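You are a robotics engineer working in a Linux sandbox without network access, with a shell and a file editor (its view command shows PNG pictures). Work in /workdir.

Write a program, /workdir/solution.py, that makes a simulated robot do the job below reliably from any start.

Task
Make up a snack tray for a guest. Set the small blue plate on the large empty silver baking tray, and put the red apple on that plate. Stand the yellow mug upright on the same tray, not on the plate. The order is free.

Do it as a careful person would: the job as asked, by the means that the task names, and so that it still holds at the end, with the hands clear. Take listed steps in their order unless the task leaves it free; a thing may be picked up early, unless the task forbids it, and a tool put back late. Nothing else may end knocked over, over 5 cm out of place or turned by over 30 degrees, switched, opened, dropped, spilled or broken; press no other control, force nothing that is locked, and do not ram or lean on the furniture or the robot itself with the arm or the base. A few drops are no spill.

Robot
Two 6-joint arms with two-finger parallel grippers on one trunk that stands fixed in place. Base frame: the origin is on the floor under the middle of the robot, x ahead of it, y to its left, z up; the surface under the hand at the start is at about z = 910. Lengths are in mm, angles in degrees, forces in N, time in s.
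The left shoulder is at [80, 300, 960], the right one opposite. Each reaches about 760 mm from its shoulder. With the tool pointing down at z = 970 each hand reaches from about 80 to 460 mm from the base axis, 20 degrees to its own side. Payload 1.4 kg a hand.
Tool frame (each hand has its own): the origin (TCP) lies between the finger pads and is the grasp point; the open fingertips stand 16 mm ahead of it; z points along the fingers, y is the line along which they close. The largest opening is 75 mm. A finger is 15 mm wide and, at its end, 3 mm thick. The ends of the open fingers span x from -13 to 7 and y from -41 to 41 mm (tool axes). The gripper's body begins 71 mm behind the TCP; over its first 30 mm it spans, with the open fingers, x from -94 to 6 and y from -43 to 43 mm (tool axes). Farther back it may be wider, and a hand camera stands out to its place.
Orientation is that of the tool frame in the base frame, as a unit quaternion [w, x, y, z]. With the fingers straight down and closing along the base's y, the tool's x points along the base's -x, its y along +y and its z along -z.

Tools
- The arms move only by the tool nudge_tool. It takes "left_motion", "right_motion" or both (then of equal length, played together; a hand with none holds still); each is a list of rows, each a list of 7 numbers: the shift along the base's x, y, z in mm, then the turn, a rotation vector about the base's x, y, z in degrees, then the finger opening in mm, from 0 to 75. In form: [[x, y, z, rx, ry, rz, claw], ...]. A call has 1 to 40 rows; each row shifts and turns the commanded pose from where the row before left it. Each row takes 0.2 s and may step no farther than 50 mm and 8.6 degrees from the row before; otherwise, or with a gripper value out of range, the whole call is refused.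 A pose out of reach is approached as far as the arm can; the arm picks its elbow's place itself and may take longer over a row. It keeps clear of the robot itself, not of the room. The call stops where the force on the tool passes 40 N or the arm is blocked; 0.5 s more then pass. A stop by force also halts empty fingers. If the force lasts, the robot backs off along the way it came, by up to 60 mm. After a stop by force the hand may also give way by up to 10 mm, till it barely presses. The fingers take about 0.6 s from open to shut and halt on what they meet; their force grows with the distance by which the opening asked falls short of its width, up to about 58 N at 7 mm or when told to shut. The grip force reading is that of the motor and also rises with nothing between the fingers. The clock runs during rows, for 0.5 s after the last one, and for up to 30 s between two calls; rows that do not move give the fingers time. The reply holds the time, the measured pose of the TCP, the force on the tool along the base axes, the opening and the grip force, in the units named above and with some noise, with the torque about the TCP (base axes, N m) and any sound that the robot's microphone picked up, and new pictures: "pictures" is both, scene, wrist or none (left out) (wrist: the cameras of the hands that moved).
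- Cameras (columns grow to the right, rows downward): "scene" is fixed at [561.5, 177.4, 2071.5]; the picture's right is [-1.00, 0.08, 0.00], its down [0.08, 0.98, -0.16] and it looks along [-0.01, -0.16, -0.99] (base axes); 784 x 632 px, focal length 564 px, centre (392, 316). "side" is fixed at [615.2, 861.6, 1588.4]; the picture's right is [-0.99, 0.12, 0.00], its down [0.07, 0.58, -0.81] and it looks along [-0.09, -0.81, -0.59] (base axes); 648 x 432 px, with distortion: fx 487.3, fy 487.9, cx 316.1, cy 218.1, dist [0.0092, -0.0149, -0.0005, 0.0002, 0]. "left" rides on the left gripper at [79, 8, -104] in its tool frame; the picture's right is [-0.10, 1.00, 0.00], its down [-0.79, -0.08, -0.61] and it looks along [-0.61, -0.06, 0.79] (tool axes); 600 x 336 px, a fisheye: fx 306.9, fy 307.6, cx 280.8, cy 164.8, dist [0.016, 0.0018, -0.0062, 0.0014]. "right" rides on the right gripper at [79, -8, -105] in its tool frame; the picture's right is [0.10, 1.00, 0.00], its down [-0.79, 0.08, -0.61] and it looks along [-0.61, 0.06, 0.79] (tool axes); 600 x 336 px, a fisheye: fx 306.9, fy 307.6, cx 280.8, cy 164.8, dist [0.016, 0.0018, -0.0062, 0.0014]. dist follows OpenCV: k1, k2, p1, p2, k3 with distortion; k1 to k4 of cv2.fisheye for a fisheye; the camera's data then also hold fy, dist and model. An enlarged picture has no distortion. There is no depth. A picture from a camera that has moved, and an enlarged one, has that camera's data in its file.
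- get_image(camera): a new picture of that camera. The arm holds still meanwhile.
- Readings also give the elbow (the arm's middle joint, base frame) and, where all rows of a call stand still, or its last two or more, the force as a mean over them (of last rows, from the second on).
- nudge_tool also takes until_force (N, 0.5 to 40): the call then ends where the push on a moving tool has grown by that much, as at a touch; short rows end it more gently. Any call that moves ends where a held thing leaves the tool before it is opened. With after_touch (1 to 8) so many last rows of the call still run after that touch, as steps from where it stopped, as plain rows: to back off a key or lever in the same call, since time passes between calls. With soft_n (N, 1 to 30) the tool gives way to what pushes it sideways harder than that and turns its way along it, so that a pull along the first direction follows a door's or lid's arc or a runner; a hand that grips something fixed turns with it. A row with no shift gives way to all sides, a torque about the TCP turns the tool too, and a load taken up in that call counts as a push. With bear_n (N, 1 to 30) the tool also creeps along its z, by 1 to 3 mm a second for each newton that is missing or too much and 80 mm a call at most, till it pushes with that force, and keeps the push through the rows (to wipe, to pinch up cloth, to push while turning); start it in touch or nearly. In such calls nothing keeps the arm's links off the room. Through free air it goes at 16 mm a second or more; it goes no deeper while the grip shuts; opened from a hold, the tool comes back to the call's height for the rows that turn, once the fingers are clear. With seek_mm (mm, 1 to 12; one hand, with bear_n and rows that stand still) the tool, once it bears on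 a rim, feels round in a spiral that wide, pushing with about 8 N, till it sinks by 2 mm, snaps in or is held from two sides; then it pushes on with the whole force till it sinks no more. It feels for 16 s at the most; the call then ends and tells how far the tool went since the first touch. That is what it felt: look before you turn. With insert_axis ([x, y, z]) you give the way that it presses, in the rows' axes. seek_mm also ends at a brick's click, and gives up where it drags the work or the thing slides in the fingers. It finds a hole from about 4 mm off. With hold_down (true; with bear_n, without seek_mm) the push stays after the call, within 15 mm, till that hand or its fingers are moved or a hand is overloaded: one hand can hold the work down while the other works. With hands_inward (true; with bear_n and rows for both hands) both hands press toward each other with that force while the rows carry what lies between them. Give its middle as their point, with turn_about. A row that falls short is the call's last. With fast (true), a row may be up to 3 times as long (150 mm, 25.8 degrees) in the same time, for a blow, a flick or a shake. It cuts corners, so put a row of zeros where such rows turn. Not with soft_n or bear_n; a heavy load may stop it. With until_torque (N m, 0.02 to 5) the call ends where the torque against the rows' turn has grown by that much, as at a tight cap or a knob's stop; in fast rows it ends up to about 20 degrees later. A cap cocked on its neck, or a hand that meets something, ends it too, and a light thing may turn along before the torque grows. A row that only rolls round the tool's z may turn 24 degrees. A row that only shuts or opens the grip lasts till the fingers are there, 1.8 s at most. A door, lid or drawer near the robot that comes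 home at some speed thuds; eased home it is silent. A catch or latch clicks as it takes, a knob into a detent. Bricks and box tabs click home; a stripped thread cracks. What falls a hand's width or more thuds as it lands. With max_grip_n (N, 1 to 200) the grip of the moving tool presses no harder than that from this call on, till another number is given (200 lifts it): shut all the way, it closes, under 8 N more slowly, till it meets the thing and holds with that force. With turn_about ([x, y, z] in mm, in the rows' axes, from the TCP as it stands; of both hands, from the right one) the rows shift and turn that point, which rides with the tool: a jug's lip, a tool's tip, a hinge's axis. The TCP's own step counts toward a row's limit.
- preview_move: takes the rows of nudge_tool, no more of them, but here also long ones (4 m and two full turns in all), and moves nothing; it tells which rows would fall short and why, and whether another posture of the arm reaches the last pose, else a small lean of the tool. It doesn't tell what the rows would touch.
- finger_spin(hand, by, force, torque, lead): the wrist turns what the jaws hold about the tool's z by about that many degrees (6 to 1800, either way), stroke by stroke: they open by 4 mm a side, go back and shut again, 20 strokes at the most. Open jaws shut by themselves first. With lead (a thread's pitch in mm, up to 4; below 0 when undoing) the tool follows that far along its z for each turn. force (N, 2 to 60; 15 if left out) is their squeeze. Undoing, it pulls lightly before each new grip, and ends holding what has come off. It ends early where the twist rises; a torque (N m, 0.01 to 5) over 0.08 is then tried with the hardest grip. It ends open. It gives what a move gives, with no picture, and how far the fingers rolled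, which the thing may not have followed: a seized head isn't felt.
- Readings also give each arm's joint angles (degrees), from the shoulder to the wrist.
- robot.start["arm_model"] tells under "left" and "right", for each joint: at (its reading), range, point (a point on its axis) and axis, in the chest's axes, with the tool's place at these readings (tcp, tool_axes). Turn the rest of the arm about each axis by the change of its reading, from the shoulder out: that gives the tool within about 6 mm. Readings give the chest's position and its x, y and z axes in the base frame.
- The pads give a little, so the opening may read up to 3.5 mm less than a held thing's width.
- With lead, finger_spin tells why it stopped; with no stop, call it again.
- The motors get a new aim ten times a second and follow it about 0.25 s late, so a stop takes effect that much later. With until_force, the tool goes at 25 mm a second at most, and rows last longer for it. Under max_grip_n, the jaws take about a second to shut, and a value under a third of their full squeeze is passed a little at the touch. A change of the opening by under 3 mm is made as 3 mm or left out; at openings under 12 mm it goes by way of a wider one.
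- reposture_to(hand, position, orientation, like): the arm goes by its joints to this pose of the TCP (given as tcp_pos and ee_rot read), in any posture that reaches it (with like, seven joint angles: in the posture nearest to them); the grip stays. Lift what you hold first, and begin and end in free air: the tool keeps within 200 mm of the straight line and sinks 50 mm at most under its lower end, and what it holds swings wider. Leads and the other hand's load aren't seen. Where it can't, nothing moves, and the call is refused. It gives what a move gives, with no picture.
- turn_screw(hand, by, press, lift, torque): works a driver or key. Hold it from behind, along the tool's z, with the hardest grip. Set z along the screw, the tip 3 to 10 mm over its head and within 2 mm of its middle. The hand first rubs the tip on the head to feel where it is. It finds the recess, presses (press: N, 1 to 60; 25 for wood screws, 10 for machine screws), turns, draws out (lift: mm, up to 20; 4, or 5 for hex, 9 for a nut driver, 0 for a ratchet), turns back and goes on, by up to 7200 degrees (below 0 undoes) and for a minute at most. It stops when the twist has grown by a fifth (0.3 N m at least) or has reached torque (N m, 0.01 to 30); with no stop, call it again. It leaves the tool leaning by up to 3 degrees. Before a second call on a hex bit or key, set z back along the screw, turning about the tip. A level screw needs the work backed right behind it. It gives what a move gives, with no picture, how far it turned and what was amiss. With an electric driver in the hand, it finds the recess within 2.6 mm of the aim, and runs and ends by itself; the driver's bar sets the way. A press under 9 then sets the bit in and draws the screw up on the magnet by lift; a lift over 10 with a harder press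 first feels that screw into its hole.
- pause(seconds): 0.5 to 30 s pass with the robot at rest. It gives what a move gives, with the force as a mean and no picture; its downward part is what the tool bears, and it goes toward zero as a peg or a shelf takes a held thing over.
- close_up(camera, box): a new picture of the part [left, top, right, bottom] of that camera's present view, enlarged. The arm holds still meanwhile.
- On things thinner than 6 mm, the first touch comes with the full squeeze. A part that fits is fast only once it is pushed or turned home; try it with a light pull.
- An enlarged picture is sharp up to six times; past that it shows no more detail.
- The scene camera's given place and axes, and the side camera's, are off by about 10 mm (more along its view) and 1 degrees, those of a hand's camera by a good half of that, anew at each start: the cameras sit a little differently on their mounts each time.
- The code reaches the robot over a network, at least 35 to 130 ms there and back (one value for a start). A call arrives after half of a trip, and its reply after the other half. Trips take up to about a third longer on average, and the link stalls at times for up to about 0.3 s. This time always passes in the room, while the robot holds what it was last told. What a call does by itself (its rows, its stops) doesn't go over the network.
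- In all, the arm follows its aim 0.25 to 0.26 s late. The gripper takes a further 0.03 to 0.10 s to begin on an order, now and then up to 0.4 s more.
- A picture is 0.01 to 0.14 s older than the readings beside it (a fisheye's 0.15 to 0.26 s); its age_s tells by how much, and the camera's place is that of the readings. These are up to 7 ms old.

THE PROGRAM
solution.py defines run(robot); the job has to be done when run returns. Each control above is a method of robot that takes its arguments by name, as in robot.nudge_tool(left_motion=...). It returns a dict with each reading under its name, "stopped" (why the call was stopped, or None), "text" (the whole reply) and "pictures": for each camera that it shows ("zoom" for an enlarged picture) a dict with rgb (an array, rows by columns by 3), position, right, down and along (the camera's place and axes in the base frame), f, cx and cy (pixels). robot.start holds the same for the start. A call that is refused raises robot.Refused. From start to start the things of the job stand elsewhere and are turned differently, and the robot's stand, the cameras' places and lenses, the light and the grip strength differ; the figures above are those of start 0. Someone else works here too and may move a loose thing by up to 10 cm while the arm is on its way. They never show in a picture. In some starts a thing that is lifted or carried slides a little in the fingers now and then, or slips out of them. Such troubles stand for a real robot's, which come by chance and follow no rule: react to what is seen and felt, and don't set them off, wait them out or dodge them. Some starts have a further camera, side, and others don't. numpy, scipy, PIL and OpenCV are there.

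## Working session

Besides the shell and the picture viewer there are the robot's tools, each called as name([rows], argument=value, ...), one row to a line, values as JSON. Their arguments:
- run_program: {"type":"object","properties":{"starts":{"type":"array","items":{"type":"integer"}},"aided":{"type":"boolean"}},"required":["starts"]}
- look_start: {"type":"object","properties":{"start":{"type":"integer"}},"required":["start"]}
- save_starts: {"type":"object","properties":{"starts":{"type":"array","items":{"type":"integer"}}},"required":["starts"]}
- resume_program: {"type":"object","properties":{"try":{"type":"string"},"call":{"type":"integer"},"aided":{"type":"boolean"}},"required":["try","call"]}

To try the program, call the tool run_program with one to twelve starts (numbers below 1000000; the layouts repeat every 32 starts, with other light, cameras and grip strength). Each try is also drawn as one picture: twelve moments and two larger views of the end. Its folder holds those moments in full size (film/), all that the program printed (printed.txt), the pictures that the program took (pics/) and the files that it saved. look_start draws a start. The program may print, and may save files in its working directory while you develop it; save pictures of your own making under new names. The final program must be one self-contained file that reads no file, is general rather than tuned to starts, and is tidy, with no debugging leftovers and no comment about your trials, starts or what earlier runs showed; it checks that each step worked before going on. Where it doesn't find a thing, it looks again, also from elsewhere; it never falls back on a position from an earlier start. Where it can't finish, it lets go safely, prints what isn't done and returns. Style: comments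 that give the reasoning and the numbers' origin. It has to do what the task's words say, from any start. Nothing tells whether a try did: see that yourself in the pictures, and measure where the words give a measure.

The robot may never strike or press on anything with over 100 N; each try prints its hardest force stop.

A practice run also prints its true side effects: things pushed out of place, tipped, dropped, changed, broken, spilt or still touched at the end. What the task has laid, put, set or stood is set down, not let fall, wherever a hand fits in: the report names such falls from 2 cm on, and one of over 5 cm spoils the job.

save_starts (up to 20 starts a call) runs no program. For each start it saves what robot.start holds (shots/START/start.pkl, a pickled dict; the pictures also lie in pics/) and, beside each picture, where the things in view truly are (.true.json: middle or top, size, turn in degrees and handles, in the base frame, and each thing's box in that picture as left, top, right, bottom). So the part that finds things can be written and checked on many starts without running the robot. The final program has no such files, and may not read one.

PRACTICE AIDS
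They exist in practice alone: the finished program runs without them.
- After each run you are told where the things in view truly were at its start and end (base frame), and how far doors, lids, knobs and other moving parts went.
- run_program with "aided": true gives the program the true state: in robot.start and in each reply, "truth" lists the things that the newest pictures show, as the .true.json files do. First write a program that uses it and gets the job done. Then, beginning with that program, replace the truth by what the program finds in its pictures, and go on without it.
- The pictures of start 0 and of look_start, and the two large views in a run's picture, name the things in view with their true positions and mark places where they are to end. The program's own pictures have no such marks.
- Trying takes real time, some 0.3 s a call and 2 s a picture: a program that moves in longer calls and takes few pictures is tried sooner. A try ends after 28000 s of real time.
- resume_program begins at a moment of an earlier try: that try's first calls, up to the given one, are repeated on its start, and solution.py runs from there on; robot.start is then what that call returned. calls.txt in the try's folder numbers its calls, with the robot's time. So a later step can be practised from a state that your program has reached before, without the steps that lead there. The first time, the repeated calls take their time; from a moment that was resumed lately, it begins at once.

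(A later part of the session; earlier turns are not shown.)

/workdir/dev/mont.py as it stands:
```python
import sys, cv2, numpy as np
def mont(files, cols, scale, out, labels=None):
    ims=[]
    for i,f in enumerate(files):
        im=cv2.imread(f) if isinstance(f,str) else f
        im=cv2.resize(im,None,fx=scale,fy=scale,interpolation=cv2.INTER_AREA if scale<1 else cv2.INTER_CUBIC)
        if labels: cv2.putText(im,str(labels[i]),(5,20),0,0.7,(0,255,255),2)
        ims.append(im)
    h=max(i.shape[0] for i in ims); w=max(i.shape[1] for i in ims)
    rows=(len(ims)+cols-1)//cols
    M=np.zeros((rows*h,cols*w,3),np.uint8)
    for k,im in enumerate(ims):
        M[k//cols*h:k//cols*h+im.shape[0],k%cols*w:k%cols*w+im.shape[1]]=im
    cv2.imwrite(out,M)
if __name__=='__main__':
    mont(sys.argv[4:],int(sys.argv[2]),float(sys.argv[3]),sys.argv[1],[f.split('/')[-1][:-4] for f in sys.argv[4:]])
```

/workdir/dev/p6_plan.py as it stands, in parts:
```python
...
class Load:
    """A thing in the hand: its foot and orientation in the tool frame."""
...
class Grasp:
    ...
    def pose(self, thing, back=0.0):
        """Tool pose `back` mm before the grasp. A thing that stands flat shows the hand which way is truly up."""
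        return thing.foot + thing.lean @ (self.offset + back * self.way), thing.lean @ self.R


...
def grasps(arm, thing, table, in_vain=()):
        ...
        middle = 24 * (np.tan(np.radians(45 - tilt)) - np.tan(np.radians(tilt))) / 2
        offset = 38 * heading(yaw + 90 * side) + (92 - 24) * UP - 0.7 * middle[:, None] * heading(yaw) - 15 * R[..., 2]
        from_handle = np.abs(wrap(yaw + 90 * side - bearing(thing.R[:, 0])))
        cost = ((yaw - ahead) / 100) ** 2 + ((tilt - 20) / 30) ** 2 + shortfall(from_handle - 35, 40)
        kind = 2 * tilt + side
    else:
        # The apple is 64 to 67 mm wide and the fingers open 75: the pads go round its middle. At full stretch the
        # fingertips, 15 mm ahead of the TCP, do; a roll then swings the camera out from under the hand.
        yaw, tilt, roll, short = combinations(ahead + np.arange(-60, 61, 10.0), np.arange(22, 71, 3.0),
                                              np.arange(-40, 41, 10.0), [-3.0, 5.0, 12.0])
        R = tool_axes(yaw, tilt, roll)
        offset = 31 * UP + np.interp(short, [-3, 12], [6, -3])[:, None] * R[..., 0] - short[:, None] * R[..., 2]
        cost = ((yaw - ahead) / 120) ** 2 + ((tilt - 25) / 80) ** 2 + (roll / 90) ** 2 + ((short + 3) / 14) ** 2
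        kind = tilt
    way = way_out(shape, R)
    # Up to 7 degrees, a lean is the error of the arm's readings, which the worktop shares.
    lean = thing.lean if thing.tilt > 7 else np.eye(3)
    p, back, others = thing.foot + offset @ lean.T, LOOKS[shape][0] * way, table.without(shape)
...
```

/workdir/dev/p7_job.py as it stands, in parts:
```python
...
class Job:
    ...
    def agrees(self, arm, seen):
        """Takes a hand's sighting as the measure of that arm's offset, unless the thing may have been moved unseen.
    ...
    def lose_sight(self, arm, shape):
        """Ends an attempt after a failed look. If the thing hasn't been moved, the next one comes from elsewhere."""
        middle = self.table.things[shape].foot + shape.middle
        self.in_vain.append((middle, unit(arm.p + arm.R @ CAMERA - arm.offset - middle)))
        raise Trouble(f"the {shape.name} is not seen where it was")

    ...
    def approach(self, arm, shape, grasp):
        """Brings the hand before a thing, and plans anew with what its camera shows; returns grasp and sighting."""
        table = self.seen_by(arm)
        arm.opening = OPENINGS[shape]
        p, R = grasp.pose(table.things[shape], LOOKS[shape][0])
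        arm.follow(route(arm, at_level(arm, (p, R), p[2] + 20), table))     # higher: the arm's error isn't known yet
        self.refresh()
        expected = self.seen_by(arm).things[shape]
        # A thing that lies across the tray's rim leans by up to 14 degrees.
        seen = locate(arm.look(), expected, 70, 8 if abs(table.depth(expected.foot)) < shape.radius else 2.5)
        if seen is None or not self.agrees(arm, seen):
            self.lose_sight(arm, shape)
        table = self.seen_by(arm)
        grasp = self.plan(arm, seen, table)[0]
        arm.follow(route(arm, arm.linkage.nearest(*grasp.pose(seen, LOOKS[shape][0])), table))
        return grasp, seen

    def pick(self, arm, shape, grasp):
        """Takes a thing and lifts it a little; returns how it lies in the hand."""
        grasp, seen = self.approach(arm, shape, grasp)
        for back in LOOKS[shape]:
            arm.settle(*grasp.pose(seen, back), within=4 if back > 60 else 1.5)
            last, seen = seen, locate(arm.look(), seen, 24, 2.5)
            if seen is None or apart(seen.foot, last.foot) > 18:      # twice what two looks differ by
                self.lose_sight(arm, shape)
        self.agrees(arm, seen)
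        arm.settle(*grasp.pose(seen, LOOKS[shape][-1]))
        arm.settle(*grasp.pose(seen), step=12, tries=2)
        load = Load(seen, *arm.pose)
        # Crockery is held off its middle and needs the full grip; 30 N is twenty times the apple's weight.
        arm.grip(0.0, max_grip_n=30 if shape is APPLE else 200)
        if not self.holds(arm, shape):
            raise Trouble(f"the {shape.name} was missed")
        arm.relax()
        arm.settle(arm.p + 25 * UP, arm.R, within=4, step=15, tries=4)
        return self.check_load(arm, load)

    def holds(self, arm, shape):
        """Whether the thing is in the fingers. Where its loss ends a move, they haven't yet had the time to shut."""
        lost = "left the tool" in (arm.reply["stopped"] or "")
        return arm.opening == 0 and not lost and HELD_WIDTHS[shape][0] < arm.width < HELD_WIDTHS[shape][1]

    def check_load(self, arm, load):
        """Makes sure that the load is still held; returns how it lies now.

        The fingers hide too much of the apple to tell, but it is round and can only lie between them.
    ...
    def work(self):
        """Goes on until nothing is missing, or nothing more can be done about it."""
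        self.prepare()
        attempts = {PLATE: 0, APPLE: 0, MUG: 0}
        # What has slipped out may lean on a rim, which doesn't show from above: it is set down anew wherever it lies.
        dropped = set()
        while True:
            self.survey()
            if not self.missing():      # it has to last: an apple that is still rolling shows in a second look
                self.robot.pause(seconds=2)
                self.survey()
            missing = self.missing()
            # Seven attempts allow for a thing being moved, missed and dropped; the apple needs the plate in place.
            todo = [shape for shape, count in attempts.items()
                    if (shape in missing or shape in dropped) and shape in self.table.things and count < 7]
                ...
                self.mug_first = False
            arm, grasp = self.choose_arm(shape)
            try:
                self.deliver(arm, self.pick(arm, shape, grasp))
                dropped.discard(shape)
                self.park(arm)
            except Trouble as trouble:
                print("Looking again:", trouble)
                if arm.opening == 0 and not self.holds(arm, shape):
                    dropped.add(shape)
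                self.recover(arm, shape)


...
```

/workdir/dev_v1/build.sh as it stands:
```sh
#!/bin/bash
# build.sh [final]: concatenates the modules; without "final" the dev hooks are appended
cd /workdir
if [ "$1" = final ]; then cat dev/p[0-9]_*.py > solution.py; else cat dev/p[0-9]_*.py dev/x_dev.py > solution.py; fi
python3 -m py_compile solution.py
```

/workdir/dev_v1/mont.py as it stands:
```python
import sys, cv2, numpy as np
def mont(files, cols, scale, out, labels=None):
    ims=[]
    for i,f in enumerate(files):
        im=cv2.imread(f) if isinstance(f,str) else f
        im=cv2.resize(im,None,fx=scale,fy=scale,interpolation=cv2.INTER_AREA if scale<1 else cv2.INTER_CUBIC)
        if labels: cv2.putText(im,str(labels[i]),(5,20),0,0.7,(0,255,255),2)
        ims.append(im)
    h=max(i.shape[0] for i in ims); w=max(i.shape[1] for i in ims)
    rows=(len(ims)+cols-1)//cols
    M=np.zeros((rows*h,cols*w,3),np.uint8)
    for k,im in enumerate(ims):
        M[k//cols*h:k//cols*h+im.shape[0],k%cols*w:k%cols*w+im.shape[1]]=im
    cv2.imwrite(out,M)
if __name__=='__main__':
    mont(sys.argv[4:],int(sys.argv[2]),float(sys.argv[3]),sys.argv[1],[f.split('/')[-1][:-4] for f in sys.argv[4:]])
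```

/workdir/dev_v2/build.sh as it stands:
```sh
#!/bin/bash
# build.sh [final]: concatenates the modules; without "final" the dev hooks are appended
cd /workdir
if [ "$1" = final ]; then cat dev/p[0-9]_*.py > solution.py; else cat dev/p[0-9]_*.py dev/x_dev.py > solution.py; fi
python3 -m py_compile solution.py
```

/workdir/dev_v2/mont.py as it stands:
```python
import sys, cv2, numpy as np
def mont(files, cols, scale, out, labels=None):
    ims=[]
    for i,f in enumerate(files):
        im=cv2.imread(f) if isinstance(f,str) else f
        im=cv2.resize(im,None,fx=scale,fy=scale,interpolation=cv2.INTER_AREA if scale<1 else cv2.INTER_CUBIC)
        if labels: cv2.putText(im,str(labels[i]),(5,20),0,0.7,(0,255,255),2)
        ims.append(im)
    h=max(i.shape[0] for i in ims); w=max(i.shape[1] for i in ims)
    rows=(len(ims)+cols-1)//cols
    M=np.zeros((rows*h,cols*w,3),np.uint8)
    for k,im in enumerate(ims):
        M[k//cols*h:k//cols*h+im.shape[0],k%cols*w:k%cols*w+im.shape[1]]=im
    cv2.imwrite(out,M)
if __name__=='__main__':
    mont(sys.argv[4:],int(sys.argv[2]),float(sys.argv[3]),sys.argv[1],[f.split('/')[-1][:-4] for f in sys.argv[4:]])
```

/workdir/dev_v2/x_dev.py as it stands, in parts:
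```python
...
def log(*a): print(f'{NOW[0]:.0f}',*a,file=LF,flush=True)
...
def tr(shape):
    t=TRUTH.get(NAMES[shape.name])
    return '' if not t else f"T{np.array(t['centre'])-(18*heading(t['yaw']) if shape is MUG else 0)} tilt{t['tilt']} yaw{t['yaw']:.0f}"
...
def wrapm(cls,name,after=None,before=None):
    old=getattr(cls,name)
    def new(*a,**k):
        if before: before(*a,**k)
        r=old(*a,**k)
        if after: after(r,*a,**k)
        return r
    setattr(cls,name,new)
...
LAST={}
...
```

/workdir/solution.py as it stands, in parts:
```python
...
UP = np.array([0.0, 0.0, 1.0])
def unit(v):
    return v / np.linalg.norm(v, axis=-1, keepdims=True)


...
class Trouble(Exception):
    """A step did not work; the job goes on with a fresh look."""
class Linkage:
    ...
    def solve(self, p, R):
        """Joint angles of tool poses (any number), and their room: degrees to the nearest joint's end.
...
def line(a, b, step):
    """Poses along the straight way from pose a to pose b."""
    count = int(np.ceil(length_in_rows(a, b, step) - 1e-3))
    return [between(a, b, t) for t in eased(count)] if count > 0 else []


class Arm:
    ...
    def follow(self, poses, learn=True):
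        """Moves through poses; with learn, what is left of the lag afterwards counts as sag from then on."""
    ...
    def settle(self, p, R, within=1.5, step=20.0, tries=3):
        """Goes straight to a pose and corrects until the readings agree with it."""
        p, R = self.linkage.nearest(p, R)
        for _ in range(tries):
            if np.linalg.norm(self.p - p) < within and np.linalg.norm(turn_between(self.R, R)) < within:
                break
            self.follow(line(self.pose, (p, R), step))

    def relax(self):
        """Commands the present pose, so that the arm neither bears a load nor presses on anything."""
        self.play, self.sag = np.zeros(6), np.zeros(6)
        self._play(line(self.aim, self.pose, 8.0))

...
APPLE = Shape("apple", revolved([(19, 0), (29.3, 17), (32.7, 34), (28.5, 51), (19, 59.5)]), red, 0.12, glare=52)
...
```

```bash
cd /workdir; cp solution.py dev/final_v2.py; python3 - <<'E'
import re
p='dev/p7_job.py'; s=open(p).read()
old='''        # What has slipped out may lean on a rim, which doesn't show from above: it is set down anew wherever it lies.
        dropped = set()
'''
new='''        # Crockery that has slipped out may lean on a rim, which doesn't show from above, so it is set down anew
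        # wherever it lies. The apple rolls to rest by itself.
        dropped = set()
'''
assert old in s; s=s.replace(old,new)
old='''                if arm.opening == 0 and not self.holds(arm, shape):
'''
new='''                if shape is not APPLE and arm.opening == 0 and not self.holds(arm, shape):
'''
assert old in s; s=s.replace(old,new)
old='''                self.lose_sight(arm, shape)
        self.agrees(arm, seen)
'''
new='''                self.lose_sight(arm, shape)
            if arm.linkage.solve(*grasp.pose(seen))[1] < -9:    # 18 mm short, the fingers would only push it away
                raise Trouble(f"the {shape.name} is out of reach")
        self.agrees(arm, seen)
'''
assert old in s; s=s.replace(old,new)
old='''        arm.relax()
        arm.settle(arm.p + 25 * UP, arm.R, within=4, step=15, tries=4)
        return self.check_load(arm, load)
'''
new='''        arm.relax()
        if shape is APPLE and (load.foot + load.axes @ APPLE.middle)[2] > 10:
            self.draw_nearer(arm, shape)
        arm.settle(arm.p + 25 * UP, arm.R, within=4, step=15, tries=4)
        return self.check_load(arm, load)

    def draw_nearer(self, arm, shape):
        """Ends an attempt by sliding a thing 50 mm toward the shoulder: the fingertips alone won't carry it safely."""
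        toward = unit((arm.linkage.foot - arm.p) * [1, 1, 0])
        arm.follow(line(arm.pose, (arm.p + 50 * toward + 4 * UP, arm.R), 10), learn=False)
        raise Trouble(f"the {shape.name} had to be drawn nearer")
'''
assert old in s; s=s.replace(old,new)
open(p,'w').write(s)
p='dev/p6_plan.py'; s=open(p).read()
old='''np.arange(22, 71, 3.0),
                                              np.arange(-40, 41, 10.0)'''
new='''np.arange(22, 77, 3.0),
                                              np.arange(-50, 51, 10.0)'''
assert old in s; s=s.replace(old,new)
open(p,'w').write(s)
E
cat >> dev/x_dev.py <<'E'
wrapm(Job,'draw_nearer',None,lambda job,arm,shape: log('DRAW from',arm.p,tr(shape)))
wrapm(Job,'recover',lambda r,job,arm,shape: log('recovered',tr(shape)),lambda job,arm,shape: log('recover at',arm.p,arm.width,tr(shape)))
_Load=Load.__init__
def _li(self,thing,p,R):
    _Load(self,thing,p,R)
    if thing.shape is APPLE: log('   apple in tool',self.foot+self.axes@APPLE.middle) if LAST.get('picking') and not LAST.get('planning') else None
Load.__init__=_li
wrapm(Job,'pick',lambda *a: LAST.update(picking=False),lambda *a: LAST.update(picking=True))
wrapm(Job,'plan',lambda *a: LAST.update(planning=False),lambda *a: LAST.update(planning=True))
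E
dev/build.sh; OMP_NUM_THREADS=1 python3 dev/t_plan.py 9 16 24 21
```

```text
9 | rP c0.0 t60 g27 r25 h40/4 c0.0 t60 g17 r30 d40 | lA c3.4 t64 g9 r2 h42/2 c0.3 t58 g11 r63 d82 | lM c0.1 t30 g65 r23 h68/5 c0.0 t30 g64 r25 d45 sep42 1s
16 | rP c0.0 t60 g27 r22 h40/3 c2.3 t60 g9 r31 d40 | lA c1.8 t61 g10 r11 h41/2 c0.2 t61 g15 r13 d77 | lM c0.5 t38 g64 r44 h48/3 c0.7 t38 g51 r17 d35 sep31 2s
24 | rP c0.0 t60 g27 r20 h40/4 c0.5 t60 g8 r20 d40 | lA c1.5 t55 g13 r4 h41/2 c0.0 t55 g14 r32 d82 | lM c0.2 t34 g65 r47 h48/3 c0.2 t34 g54 r15 d45 sep33 2s
21 | rP c0.0 t60 g27 r24 h47/3 c0.0 t57 g9 r31 d50 | lA c1.1 t55 g8 r12 h43/3 c0.0 t55 g14 r69 d92 | lM c0.0 t22 g66 r28 h48/3 c0.0 t22 g66 r28 d55 sep38 1s
```

run_program(starts=[304,297,329,336], aided=true)

```text
start 304: the program ran to its end; ended at 237 s after 161 calls; force stops 0; side effects: none; picture: runs/028_start304/film.png
truly, at the start (base frame, mm): small plate middle [490.0, -401.0, 934.0], turned -5.0 degrees; baking tray middle [596.0, -121.0, 919.0], turned -178.0 degrees; eating apple middle [731.0, 139.0, 940.0], turned -58.0 degrees; mug middle [433.0, 325.0, 956.0], turned 134.0 degrees; granite worktop saver middle [580.0, -500.0, 917.0], turned -178.0 degrees; crockery cupboard left door middle [394.0, 162.0, 498.0], turned to 0.0 degrees (shut 0.0, open 100.0); sink cupboard left door middle [132.0, -712.0, 498.0], turned to 0.0 degrees (shut 0.0, open 84.0); wrapped biscuit middle [663.0, -368.0, 937.0], turned -160.0 degrees; wrapped biscuit middle [665.0, -365.0, 928.0], turned -120.0 degrees
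truly, at the end (base frame, mm): small plate middle [621.0, -98.0, 924.0], turned 21.0 degrees; baking tray middle [596.0, -121.0, 919.0], turned -178.0 degrees; eating apple middle [613.0, -102.0, 949.0], turned -99.0 degrees; mug middle [458.0, -61.0, 960.0], turned 143.0 degrees; granite worktop saver middle [580.0, -500.0, 917.0], turned -178.0 degrees
truly, parts that move: crockery cupboard left door turns from 0 (shut) to 100 (open) degrees: 0 at the start, 0 to 0 on the way, 0 at the end; sink cupboard left door turns from 0 (shut) to 84 (open) degrees: 0 at the start, 0 to 0 on the way, 0 at the end; crockery cupboard right door turns from 0 (shut) to 88 (open) degrees: 0 at the start, 0 to 0 on the way, 0 at the end
Looking again: the apple had to be drawn nearer
The snack tray is made up.

start 297: the program ran to its end; ended at 280 s after 200 calls; force stops 0; side effects: none; picture: runs/028_start297/film.png
truly, at the start (base frame, mm): small plate middle [508.0, -397.0, 934.0], turned 128.0 degrees; baking tray middle [525.0, 95.0, 919.0], turned 85.0 degrees; eating apple middle [783.0, 256.0, 940.0], turned 80.0 degrees; mug middle [553.0, 442.0, 956.0], turned 21.0 degrees; granite worktop saver middle [580.0, -350.0, 917.0], turned -178.0 degrees; crockery cupboard left door middle [394.0, 312.0, 498.0], turned to 0.0 degrees (shut 0.0, open 100.0); sink cupboard left door middle [132.0, -562.0, 498.0], turned to 0.0 degrees (shut 0.0, open 84.0)
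truly, at the end (base frame, mm): small plate middle [541.0, 176.0, 924.0], turned -171.0 degrees; baking tray middle [513.0, 91.0, 919.0], turned 88.0 degrees; eating apple middle [552.0, 172.0, 949.0], turned 73.0 degrees; mug middle [494.0, 40.0, 960.0], turned -11.0 degrees; granite worktop saver middle [580.0, -350.0, 917.0], turned -178.0 degrees
truly, parts that move: crockery cupboard left door turns from 0 (shut) to 100 (open) degrees: 0 at the start, 0 to 0 on the way, 0 at the end; sink cupboard left door turns from 0 (shut) to 84 (open) degrees: 0 at the start, 0 to 0 on the way, 0 at the end
Looking again: the apple had to be drawn nearer
Looking again: the apple had to be drawn nearer
The snack tray is made up.

start 329: the program ran to its end; ended at 264 s after 190 calls; force stops 0; side effects: none; picture: runs/028_start329/film.png
truly, at the start (base frame, mm): small plate middle [508.0, -397.0, 934.0], turned 128.0 degrees; baking tray middle [525.0, 95.0, 919.0], turned 85.0 degrees; eating apple middle [783.0, 256.0, 940.0], turned 80.0 degrees; mug middle [553.0, 442.0, 956.0], turned 21.0 degrees; granite worktop saver middle [580.0, -350.0, 917.0], turned -178.0 degrees; crockery cupboard left door middle [394.0, 312.0, 498.0], turned to 0.0 degrees (shut 0.0, open 100.0); sink cupboard left door middle [132.0, -562.0, 498.0], turned to 0.0 degrees (shut 0.0, open 84.0)
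truly, at the end (base frame, mm): small plate middle [548.0, 177.0, 924.0], turned -175.0 degrees; baking tray middle [525.0, 95.0, 919.0], turned 85.0 degrees; eating apple middle [549.0, 173.0, 949.0], turned 45.0 degrees; mug middle [483.0, 40.0, 960.0], turned -36.0 degrees; granite worktop saver middle [580.0, -350.0, 917.0], turned -178.0 degrees
truly, parts that move: crockery cupboard left door turns from 0 (shut) to 100 (open) degrees: 0 at the start, 0 to 0 on the way, 0 at the end; sink cupboard left door turns from 0 (shut) to 84 (open) degrees: 0 at the start, 0 to 0 on the way, 0 at the end
Looking again: the apple had to be drawn nearer
Looking again: the apple had to be drawn nearer
The snack tray is made up.

start 336: the program ran to its end; ended at 277 s after 181 calls; force stops 0; side effects: none; picture: runs/028_start336/film.png
truly, at the start (base frame, mm): small plate middle [490.0, -401.0, 934.0], turned -5.0 degrees; baking tray middle [596.0, -121.0, 919.0], turned -178.0 degrees; eating apple middle [731.0, 139.0, 940.0], turned -58.0 degrees; mug middle [433.0, 325.0, 956.0], turned 134.0 degrees; granite worktop saver middle [580.0, -500.0, 917.0], turned -178.0 degrees; crockery cupboard left door middle [394.0, 162.0, 498.0], turned to 0.0 degrees (shut 0.0, open 100.0); sink cupboard left door middle [132.0, -712.0, 498.0], turned to 0.0 degrees (shut 0.0, open 84.0); wrapped biscuit middle [663.0, -368.0, 937.0], turned -160.0 degrees; wrapped biscuit middle [665.0, -365.0, 928.0], turned -120.0 degrees
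truly, at the end (base frame, mm): small plate middle [618.0, -95.0, 924.0], turned 31.0 degrees; baking tray middle [596.0, -121.0, 919.0], turned -178.0 degrees; eating apple middle [609.0, -92.0, 949.0], turned -101.0 degrees; mug middle [483.0, -50.0, 960.0], turned 56.0 degrees; granite worktop saver middle [580.0, -500.0, 917.0], turned -178.0 degrees
truly, parts that move: crockery cupboard left door turns from 0 (shut) to 100 (open) degrees: 0 at the start, 0 to 0 on the way, 0 at the end; sink cupboard left door turns from 0 (shut) to 84 (open) degrees: 0 at the start, 0 to 0 on the way, 0 at the end
Looking again: the plate is not seen where it was
Looking again: the apple had to be drawn nearer
The snack tray is made up.
```

```bash
cd /workdir; for s in 304 297 329 336; do echo == $s; grep -n "apple\|TROUBLE\|DRAW\|recover\|down" runs/028_start$s/log.txt | grep -v "SURVEY" | cut -c1-200 | head -48; done
```

```text
== 304
28:62      down [932.1, 930.2, 923.2, 919.0, 918.5, 917.4]
32:71 PLAN left apple mug_first False cost 1.69 1.84 tilt 61.0 yaw -16 y [0.4 0.9 0.3]
34:83  v10 locate apple [734.5 132.4 927.8] d [26.9 15.9 17.8] up [0. 0.] m0.97 v1.00 tool [  4.3  25.5 116.9] w75.0 T[731. 139. 940.] tilt0 yaw-58
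36:83 PLAN left apple mug_first False cost 1.93 2.38 tilt 64.0 yaw -24 y [0.6 0.7 0.4]
37:87  v11 locate apple [730.4 138.7 930.2] d [-4.1  6.3  2.4] up [0. 0.] m0.94 v1.00 tool [ 6.7  4.  91.8] w75.0 T[731. 139. 940.] tilt0 yaw-58
39:91  v12 locate apple [728.4 139.7 929.9] d [-2.   1.  -0.4] up [0. 0.] m0.95 v1.00 tool [ 0.1  2.2 57.4] w75.0 T[731. 139. 940.] tilt0 yaw-58
40:94  v13 locate apple [727.4 139.1 928. ] d [-0.9 -0.6 -1.8] up [0. 0.] m0.92 v1.00 tool [ 4.9 -1.4 34.4] w75.0 T[731. 139. 940.] tilt0 yaw-58
42:95    apple in tool [ 4.4 -1.6 13. ]
44:97 DRAW from [718.  142.5 968.2] T[733. 142. 940.] tilt1 yaw-58
45:99 TROUBLE the apple had to be drawn nearer
46:99 recover at [670.3 153.8 968.9] 63.3 T[685. 154. 940.] tilt1 yaw-58
48:105      down [968.9, 966.8, 966.2, 966.1, 965.5, 965.1]
51:113 recovered T[694. 151. 940.] tilt0 yaw-56
53:113 PLAN left apple mug_first False cost 0.5 1.59 tilt 55.0 yaw -13 y [0.3 0.9 0.1]
55:124  v15 locate apple [697.3 146.4 925.6] d [ 6.9 -4.8 -2.4] up [-0.  0.] m0.98 v1.00 tool [  7.8  -6.4 107.2] w75.0 T[694. 151. 940.] tilt0 yaw-56
57:124 PLAN left apple mug_first False cost 0.54 1.85 tilt 55.0 yaw -14 y [0.3 0.9 0.1]
59:129  v16 locate apple [696.1 147.7 924.8] d [-1.2  1.2 -0.8] up [-0. -0.] m0.95 v1.00 tool [-2.5  1.  88. ] w75.0 T[694. 151. 940.] tilt0 yaw-56
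60:132  v17 locate apple [695.  150.2 924.1] d [-1.1  2.5 -0.7] up [-0. -0.] m0.97 v1.00 tool [ 1.8  3.7 52.3] w75.0 T[694. 151. 940.] tilt0 yaw-56
61:134  v18 locate apple [693.6 153.9 923.9] d [-1.5  3.8 -0.2] up [ 0. -0.] m0.91 v0.89 tool [ 2.5  3.8 26.8] w75.0 T[694. 151. 940.] tilt0 yaw-56
65:138    apple in tool [ 5.  -1.1  5.9]
74:164      down [984.5, 979.1, 977.9, 976.8]
101:225      down [1011.4, 1004.5, 1001.5, 1000.9, 999.7]
== 297
28:62      down [941.3, 935.3, 932.0, 930.8, 930.1]
32:72 PLAN left apple mug_first False cost 2.96 3.22 tilt 64.0 yaw -14 y [0.4 0.8 0.4]
34:80 v11 CHANGED tray [526.5  87.5 910. ] 85 m0.99 | plate [556.3 172.2 914. ] m1.00 | mug [530.1 433.3 910. ] m0.93 h20 | apple [730.  210.4 910. ] m1.00
35:82  v12 locate apple [732.5 209.4 936.5] d [ 2.5 -1.1 26.5] up [-0. -0.] m0.73 v0.88 tool [-22.6 -49.   59.3] w75.0 T[733. 213. 940.] tilt0 yaw85
37:82 PLAN left apple mug_first False cost 1.9 2.01 tilt 61.0 yaw -28 y [0.6 0.8 0.3]
39:87  v13 locate apple [734.8 213.1 936.7] d [2.3 3.8 0.2] up [-0. -0.] m0.77 v1.00 tool [ 5.9  3.6 99.3] w75.0 T[733. 213. 940.] tilt0 yaw85
40:91  v14 locate apple [731.2 210.1 934.2] d [-3.5 -3.1 -2.5] up [-0. -0.] m0.72 v1.00 tool [ 4.1 -4.5 60.5] w75.0 T[733. 213. 940.] tilt0 yaw85
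41:94  v15 locate apple [731.  209.7 934.2] d [-0.2 -0.3 -0. ] up [-0. -0.] m0.68 v1.00 tool [ 0.8  1.1 33.6] w75.0 T[733. 213. 940.] tilt0 yaw85
43:98    apple in tool [ 5.6 -1.  13.8]
45:101 DRAW from [722.3 213.  977.2] T[735. 215. 940.] tilt1 yaw84
46:103 TROUBLE the apple had to be drawn nearer
47:103 recover at [679.  219.5 983.7] 63.7 T[695. 218. 947.] tilt4 yaw82
49:111      down [983.7, 981.5, 978.4, 975.0, 974.7, 974.2, 974.2, 973.5]
52:119 recovered T[709. 217. 940.] tilt0 yaw84
54:119 PLAN left apple mug_first False cost 1.66 1.72 tilt 55.0 yaw -8 y [-0.1  1.  -0.3]
56:128  v17 locate apple [721.7 212.3 934.7] d [16.3 -0.8  0.5] up [0. 0.] m0.98 v1.00 tool [ -1.    2.6 117.9] w75.0 T[709. 217. 940.] tilt0 yaw84
58:128 PLAN left apple mug_first False cost 2.33 2.39 tilt 55.0 yaw -8 y [-0.1  1.  -0.3]
59:133  v18 locate apple [718.2 213.5 935.5] d [-3.5  1.2  0.8] up [0. 0.] m0.94 v1.00 tool [ 5.6  1.7 92.3] w75.0 T[709. 217. 940.] tilt0 yaw84
60:136  v19 locate apple [714.5 213.3 933.1] d [-3.7 -0.3 -2.4] up [0. 0.] m0.89 v1.00 tool [ 8.8  0.6 58.9] w75.0 T[709. 217. 940.] tilt0 yaw84
61:138  v20 locate apple [713.8 210.2 930. ] d [-0.7 -3.1 -3.1] up [0. 0.] m0.68 v1.00 tool [ 8.4 -0.6 36.8] w75.0 T[709. 217. 940.] tilt0 yaw84
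63:143    apple in tool [ 4. -0. 13.]
65:145 DRAW from [706.2 212.5 970.9] T[709. 214. 940.] tilt0 yaw83
66:147 TROUBLE the apple had to be drawn nearer
67:147 recover at [665.8 218.9 983.3] 64.4 T[672. 219. 952.] tilt3 yaw83
69:157      down [983.3, 980.1, 977.4, 975.7, 974.3, 972.4, 970.7, 970.2, 969.2, 968.1]
72:164 recovered T[688. 217. 940.] tilt0 yaw80
74:164 PLAN left apple mug_first False cost 1.05 1.09 tilt 52.0 yaw 2 y [-0.1  1.  -0.1]
76:173  v22 locate apple [697.9 212.1 935.8] d [4.5 2.1 5.8] up [-0.  0.] m0.84 v1.00 tool [-4.5  2.  95.9] w75.0 T[688. 217. 940.] tilt0 yaw80
78:173 PLAN left apple mug_first False cost 1.22 1.55 tilt 52.0 yaw -8 y [-0.1  1.  -0.3]
79:178  v23 locate apple [697.1 213.9 933. ] d [-0.8  1.9 -2.8] up [0. 0.] m0.94 v1.00 tool [ 2.5  4.  91.9] w75.0 T[688. 217. 940.] tilt0 yaw80
80:180  v24 locate apple [694.3 214.5 930.7] d [-2.8  0.5 -2.3] up [0. 0.] m0.77 v1.00 tool [ 2.7  1.8 52.8] w75.0 T[688. 217. 940.] tilt0 yaw80
81:182  v25 locate apple [692.4 213.6 928.4] d [-2.  -0.8 -2.3] up [0. 0.] m0.67 v1.00 tool [ 2.3  0.1 27.6] w75.0 T[688. 217. 940.] tilt0 yaw80
83:186    apple in tool [1.1 0.9 6.5]
90:206      down [992.2, 988.2, 981.4, 976.3, 971.0, 970.8, 970.9]
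118:268      down [1025.2, 1019.3, 1013.1, 1010.8, 1009.6, 1009.6]
== 329
28:59      down [947.6, 936.8, 932.0, 931.2, 930.2]
32:68 PLAN left apple mug_first False cost 4.47 5.21 tilt 70.0 yaw -15 y [0.4 0.7 0.6]
33:68 PLAN right apple mug_first False cost 495.3 496.83 tilt 76.0 yaw 47 y [-0.6  0.3 -0.7]
35:80  v11 locate apple [777.  254.  938.2] d [-22.9  20.6  28.2] up [-0. -0.] m0.86 v1.00 tool [10.6  5.3 69.3] w75.0 T[783. 256. 940.] tilt0 yaw80
37:80 PLAN left apple mug_first False cost 3.68 3.94 tilt 64.0 yaw -14 y [0.4 0.8 0.4]
38:84  v12 locate apple [782.6 257.2 939.2] d [5.6 3.2 1. ] up [-0. -0.] m0.92 v1.00 tool [  3.2   5.6 101.6] w75.0 T[783. 256. 940.] tilt0 yaw80
39:88  v13 locate apple [781.2 253.4 937.5] d [-1.4 -3.7 -1.7] up [-0. -0.] m0.89 v1.00 tool [ 2.8 -3.2 59.9] w75.0 T[783. 256. 940.] tilt0 yaw80
40:91  v14 locate apple [782.3 252.2 936.7] d [ 1.  -1.2 -0.8] up [-0. -0.] m0.86 v1.00 tool [-0.7  1.8 34.3] w75.0 T[783. 256. 940.] tilt0 yaw80
43:96    apple in tool [-4.   4.4 16.8]
45:99 DRAW from [767.1 254.9 959.6] T[782. 246. 940.] tilt0 yaw85
46:101 TROUBLE the apple had to be drawn nearer
47:101 recover at [713.2 258.2 950.7] 59.8 T[758. 248. 981.] tilt4 yaw85
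49:108      down [950.7, 943.8, 960.6, 960.1, 959.5, 959.2]
52:115 recovered T[757. 247. 940.] tilt0 yaw86
54:115 PLAN left apple mug_first False cost 2.06 2.32 tilt 64.0 yaw -15 y [0.4 0.8 0.4]
56:124  v16 locate apple [758.9 245.3 937.4] d [2.4 1.4 0.7] up [-0. -0.] m0.95 v1.00 tool [  7.2  -6.4 107.6] w75.0 T[757. 247. 940.] tilt0 yaw86
58:124 PLAN left apple mug_first False cost 2.16 2.42 tilt 64.0 yaw -14 y [0.4 0.8 0.4]
60:128  v17 locate apple [756.5 244.  936.3] d [-2.4 -1.3 -1. ] up [-0. -0.] m0.91 v1.00 tool [ 2.5 -0.7 94.1] w75.0 T[757. 247. 940.] tilt0 yaw86
61:130  v18 locate apple [754.8 243.3 935.4] d [-1.7 -0.6 -1. ] up [-0. -0.] m0.89 v1.00 tool [ 6.  -3.1 60.3] w75.0 T[757. 247. 940.] tilt0 yaw86
62:133  v19 locate apple [754.5 245.3 934.8] d [-0.3  2.  -0.6] up [-0. -0.] m0.86 v1.00 tool [ 5.9 -0.8 33.7] w75.0 T[757. 247. 940.] tilt0 yaw86
64:136    apple in tool [ 3.2  0.6 12.6]
66:138 DRAW from [744.8 245.2 973. ] T[761. 250. 940.] tilt0 yaw85
67:140 TROUBLE the apple had to be drawn nearer
68:140 recover at [696.  249.1 973.1] 63.4 T[713. 253. 940.] tilt1 yaw85
70:146      down [973.1, 971.0, 970.8, 970.7, 970.2, 969.7]
73:153 recovered T[723. 253. 940.] tilt0 yaw86
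75:153 PLAN left apple mug_first False cost 1.32 1.73 tilt 58.0 yaw -14 y [0.4 0.9 0.3]
77:163  v21 locate apple [726.9 249.4 934.6] d [ 6.3 -1.5 -0.2] up [-0. -0.] m0.94 v1.00 tool [  4.5  -5.4 102.2] w75.0 T[723. 253. 940.] tilt0 yaw86
79:163 PLAN left apple mug_first False cost 1.4 1.82 tilt 58.0 yaw -14 y [0.4 0.9 0.3]
80:166  v22 locate apple [724.6 249.6 934.1] d [-2.2  0.2 -0.5] up [-0. -0.] m0.92 v1.00 tool [-1.2 -0.2 88. ] w75.0 T[723. 253. 940.] tilt0 yaw86
81:170  v23 locate apple [722.8 248.3 933.5] d [-1.8 -1.2 -0.6] up [-0. -0.] m0.89 v1.00 tool [ 2.6 -1.2 52.4] w75.0 T[723. 253. 940.] tilt0 yaw86
82:172  v24 locate apple [722.  248.4 931.4] d [-0.8  0.1 -2.1] up [-0. -0.] m0.89 v1.00 tool [ 0.8 -1.7 28.7] w75.0 T[723. 253. 940.] tilt0 yaw86
86:176    apple in tool [-3.9  1.2  4. ]
93:196      down [988.9, 983.0, 979.1, 970.8, 963.1, 961.2, 960.8, 960.8]
120:253      down [1022.0, 1016.0, 1006.9, 1005.9, 1005.8]
== 336
13:31 TROUBLE the plate is not seen where it was
14:31 recover at [ 393.6 -365.4  949.4] 20.4 T[ 541. -443.  934.] tilt0 yaw-5
17:40 recovered T[ 541. -443.  934.] tilt0 yaw-5
39:92      down [931.4, 927.4, 920.6, 919.5, 918.6]
43:101 PLAN left apple mug_first False cost 1.69 1.73 tilt 61.0 yaw -11 y [0.3 0.9 0.3]
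45:113  v14 locate apple [733.5 132.7 927. ] d [  2.4 -33.   17. ] up [ 0. -0.] m0.91 v1.00 tool [-19.3 -32.4 103.5] w74.9 T[731. 139. 940.] tilt0 yaw-58
47:113 PLAN left apple mug_first False cost 1.93 2.33 tilt 64.0 yaw -14 y [0.4 0.8 0.4]
48:117  v15 locate apple [732.3 132.2 928.9] d [-1.2 -0.5  1.9] up [0. 0.] m0.92 v1.00 tool [ 3.1 -1.5 95.4] w74.9 T[731. 139. 940.] tilt0 yaw-58
49:120  v16 locate apple [731.7 135.8 926.5] d [-0.5  3.7 -2.4] up [0. 0.] m0.92 v1.00 tool [ 9.   0.5 60. ] w74.9 T[731. 139. 940.] tilt0 yaw-58
50:123  v17 locate apple [731.9 139.5 925.7] d [ 0.2  3.7 -0.8] up [0. 0.] m0.88 v1.00 tool [ 6.6  1.  34.5] w74.9 T[731. 139. 940.] tilt0 yaw-58
52:127    apple in tool [ 4.9 -1.2 12.4]
54:130 DRAW from [722.4 139.7 965.1] T[731. 140. 940.] tilt0 yaw-59
55:132 TROUBLE the apple had to be drawn nearer
56:132 recover at [674.4 151.2 965.8] 62.6 T[684. 155. 940.] tilt1 yaw-59
58:138      down [965.8, 963.8, 963.6, 963.2, 963.2, 962.8]
61:146 recovered T[693. 153. 940.] tilt0 yaw-58
63:146 PLAN left apple mug_first False cost 0.5 1.38 tilt 55.0 yaw -13 y [0.3 0.9 0.1]
65:158  v19 locate apple [699.9 143.9 924.5] d [  5.6 -10.2  -1.2] up [-0. -0.] m0.95 v1.00 tool [  2.2 -16.4 103. ] w74.4 T[693. 153. 940.] tilt0 yaw-58
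67:158 PLAN left apple mug_first False cost 0.6 1.75 tilt 55.0 yaw -14 y [0.3 0.9 0.1]
68:163  v20 locate apple [696.9 147.8 924.5] d [-3.   3.9 -0. ] up [ 0. -0.] m0.97 v1.00 tool [-0.5  2.4 86.6] w74.4 T[693. 153. 940.] tilt0 yaw-58
70:166  v21 locate apple [695.7 151.5 924.4] d [-1.2  3.7 -0.1] up [0. 0.] m0.94 v1.00 tool [-1.9  1.5 51.8] w74.4 T[693. 153. 940.] tilt0 yaw-58
71:169  v22 locate apple [694.7 153.3 922.9] d [-1.   1.8 -1.4] up [0. 0.] m0.88 v1.00 tool [ 2.8 -0.1 27.8] w74.4 T[693. 153. 940.] tilt0 yaw-58
74:174    apple in tool [-0.1 -0.4  5.6]
83:201      down [982.9, 979.2, 971.6, 971.4, 971.3]
107:264      down [1018.7, 1007.4, 1006.7, 1005.6]
```

```bash
cd /workdir; sed -n 32,52p runs/028_start329/log.txt | cut -c1-220; ls runs/028_start329/film; python3 dev/mont.py /tmp/m.png 2 1 runs/028_start329/v11_apple.jpg runs/028_start329/v14_apple.jpg
```

```text
68 PLAN left apple mug_first False cost 4.47 5.21 tilt 70.0 yaw -15 y [0.4 0.7 0.6]
68 PLAN right apple mug_first False cost 495.3 496.83 tilt 76.0 yaw 47 y [-0.6  0.3 -0.7]
77    move 21 to [712.1 255.1 996.3] tilt 70.0 err [1.2 4.1 1.3] zmax 1109.0
80  v11 locate apple [777.  254.  938.2] d [-22.9  20.6  28.2] up [-0. -0.] m0.86 v1.00 tool [10.6  5.3 69.3] w75.0 T[783. 256. 940.] tilt0 yaw80
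80    offset [-22.9  20.6  28.2] 
80 PLAN left apple mug_first False cost 3.68 3.94 tilt 64.0 yaw -14 y [0.4 0.8 0.4]
84  v12 locate apple [782.6 257.2 939.2] d [5.6 3.2 1. ] up [-0. -0.] m0.92 v1.00 tool [  3.2   5.6 101.6] w75.0 T[783. 256. 940.] tilt0 yaw80
88  v13 locate apple [781.2 253.4 937.5] d [-1.4 -3.7 -1.7] up [-0. -0.] m0.89 v1.00 tool [ 2.8 -3.2 59.9] w75.0 T[783. 256. 940.] tilt0 yaw80
91  v14 locate apple [782.3 252.2 936.7] d [ 1.  -1.2 -0.8] up [-0. -0.] m0.86 v1.00 tool [-0.7  1.8 34.3] w75.0 T[783. 256. 940.] tilt0 yaw80
91    offset [-17.5  18.9  26.7] 
96    settle [772.6 253.1 975.3] err [-7.8  1.6 -6.3] [ 0.3  1.  -0.1] sag [-0.   1.3 -1.8  1.8 -0.6 -0.2]
96    apple in tool [-4.   4.4 16.8]
98    grip 0.0 59.8 27.3 [767.5 253.6 965.9]
99 DRAW from [767.1 254.9 959.6] T[782. 246. 940.] tilt0 yaw85
101 TROUBLE the apple had to be drawn nearer
101 recover at [713.2 258.2 950.7] 59.8 T[758. 248. 981.] tilt4 yaw85
101   LOWER to [713.2 258.2 890.7] tilt 60.0 yaw -14
108      down [950.7, 943.8, 960.6, 960.1, 959.5, 959.2]
109    grip 75.0 75.0 0.1 [728.5 257.3 962. ]
115    move 19 to [ 222.6  393.9 1064.4] tilt 34.0 err [ 1.6 -1.3  3.3] zmax 1098.0
115 recovered T[757. 247. 940.] tilt0 yaw86
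00_0s.png
01_19s.png
02_46s.png
03_57s.png
04_77s.png
05_99s.png
06_122s.png
07_153s.png
08_182s.png
09_209s.png
10_244s.png
11_264s.png
```

View /workdir/runs/028_start329/film.png

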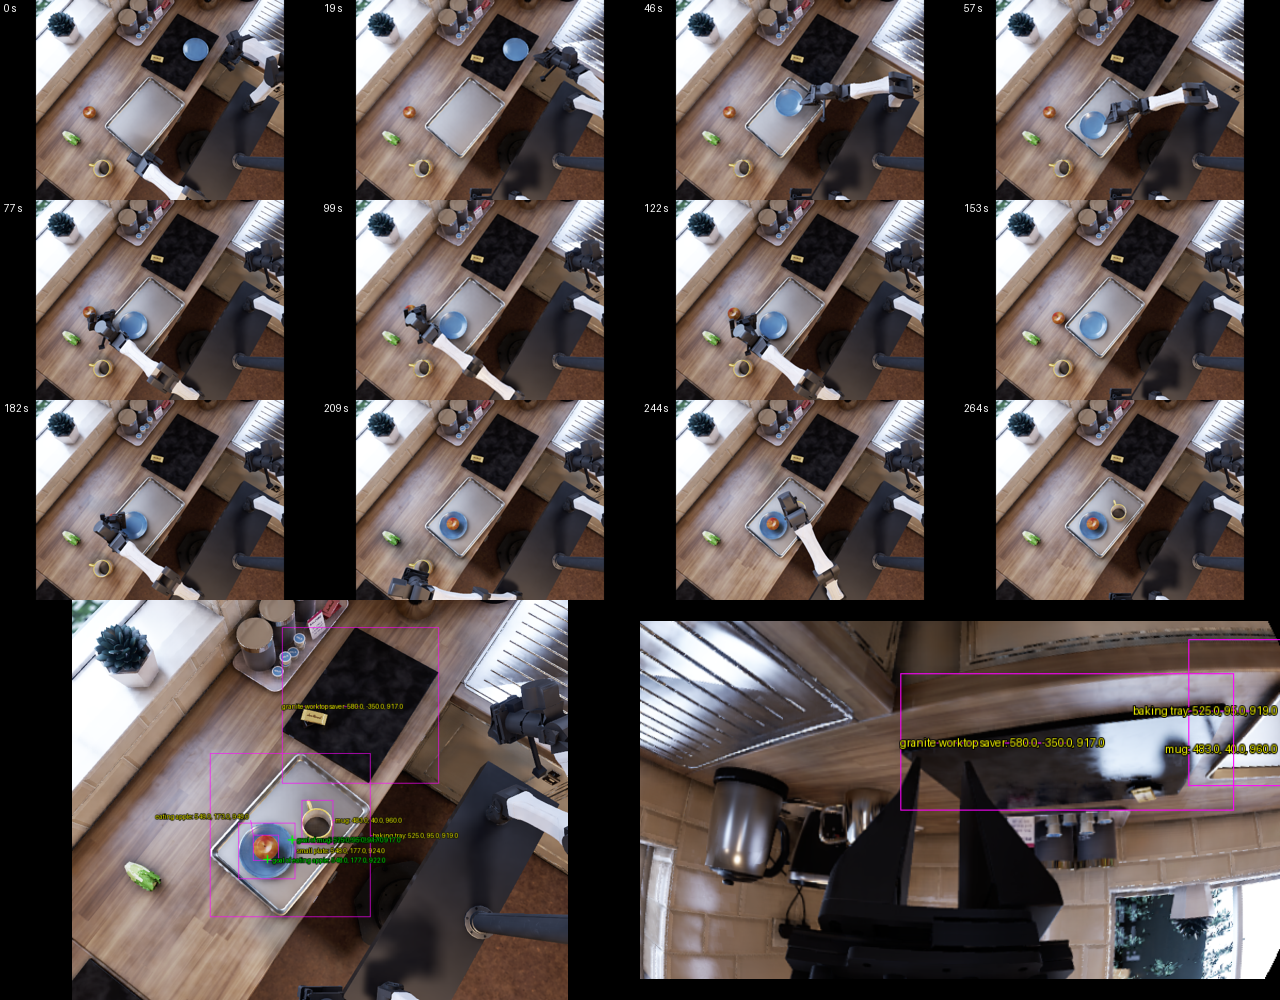

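```bash
cd /workdir; python3 - <<'E'
p='dev/p7_job.py'; s=open(p).read()
a=s.index("        if shape is APPLE and (load.foot + load.axes @ APPLE.middle)[2] > 10:")
b=s.index("        arm.settle(arm.p + 25 * UP, arm.R, within=4, step=15, tries=4)")
s=s[:a]+s[b:]
a=s.index("    def draw_nearer"); b=s.index("    def holds")
s=s[:a]+s[b:]
open(p,'w').write(s)
p='dev/x_dev.py'; s=open(p).read()
s=s.replace("wrapm(Job,'draw_nearer',None,lambda job,arm,shape: log('DRAW from',arm.p,tr(shape)))\n","")
open(p,'w').write(s)
E
dev/build.sh final; diff dev/final_v2.py solution.py; cp solution.py dev/final_v3.py; dev/build.sh
```

```text
893,894c893,894
<         yaw, tilt, roll, short = combinations(ahead + np.arange(-60, 61, 10.0), np.arange(22, 71, 3.0),
<                                               np.arange(-40, 41, 10.0), [-3.0, 5.0, 12.0])
---
>         yaw, tilt, roll, short = combinations(ahead + np.arange(-60, 61, 10.0), np.arange(22, 77, 3.0),
>                                               np.arange(-50, 51, 10.0), [-3.0, 5.0, 12.0])
1304a1305,1306
>             if arm.linkage.solve(*grasp.pose(seen))[1] < -9:    # 18 mm short, the fingers would only push it away
>                 raise Trouble(f"the {shape.name} is out of reach")
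1399c1401,1402
<         # What has slipped out may lean on a rim, which doesn't show from above: it is set down anew wherever it lies.
---
>         # Crockery that has slipped out may lean on a rim, which doesn't show from above, so it is set down anew
>         # wherever it lies. The apple rolls to rest by itself.
1426c1429
<                 if arm.opening == 0 and not self.holds(arm, shape):
---
>                 if shape is not APPLE and arm.opening == 0 and not self.holds(arm, shape):
```

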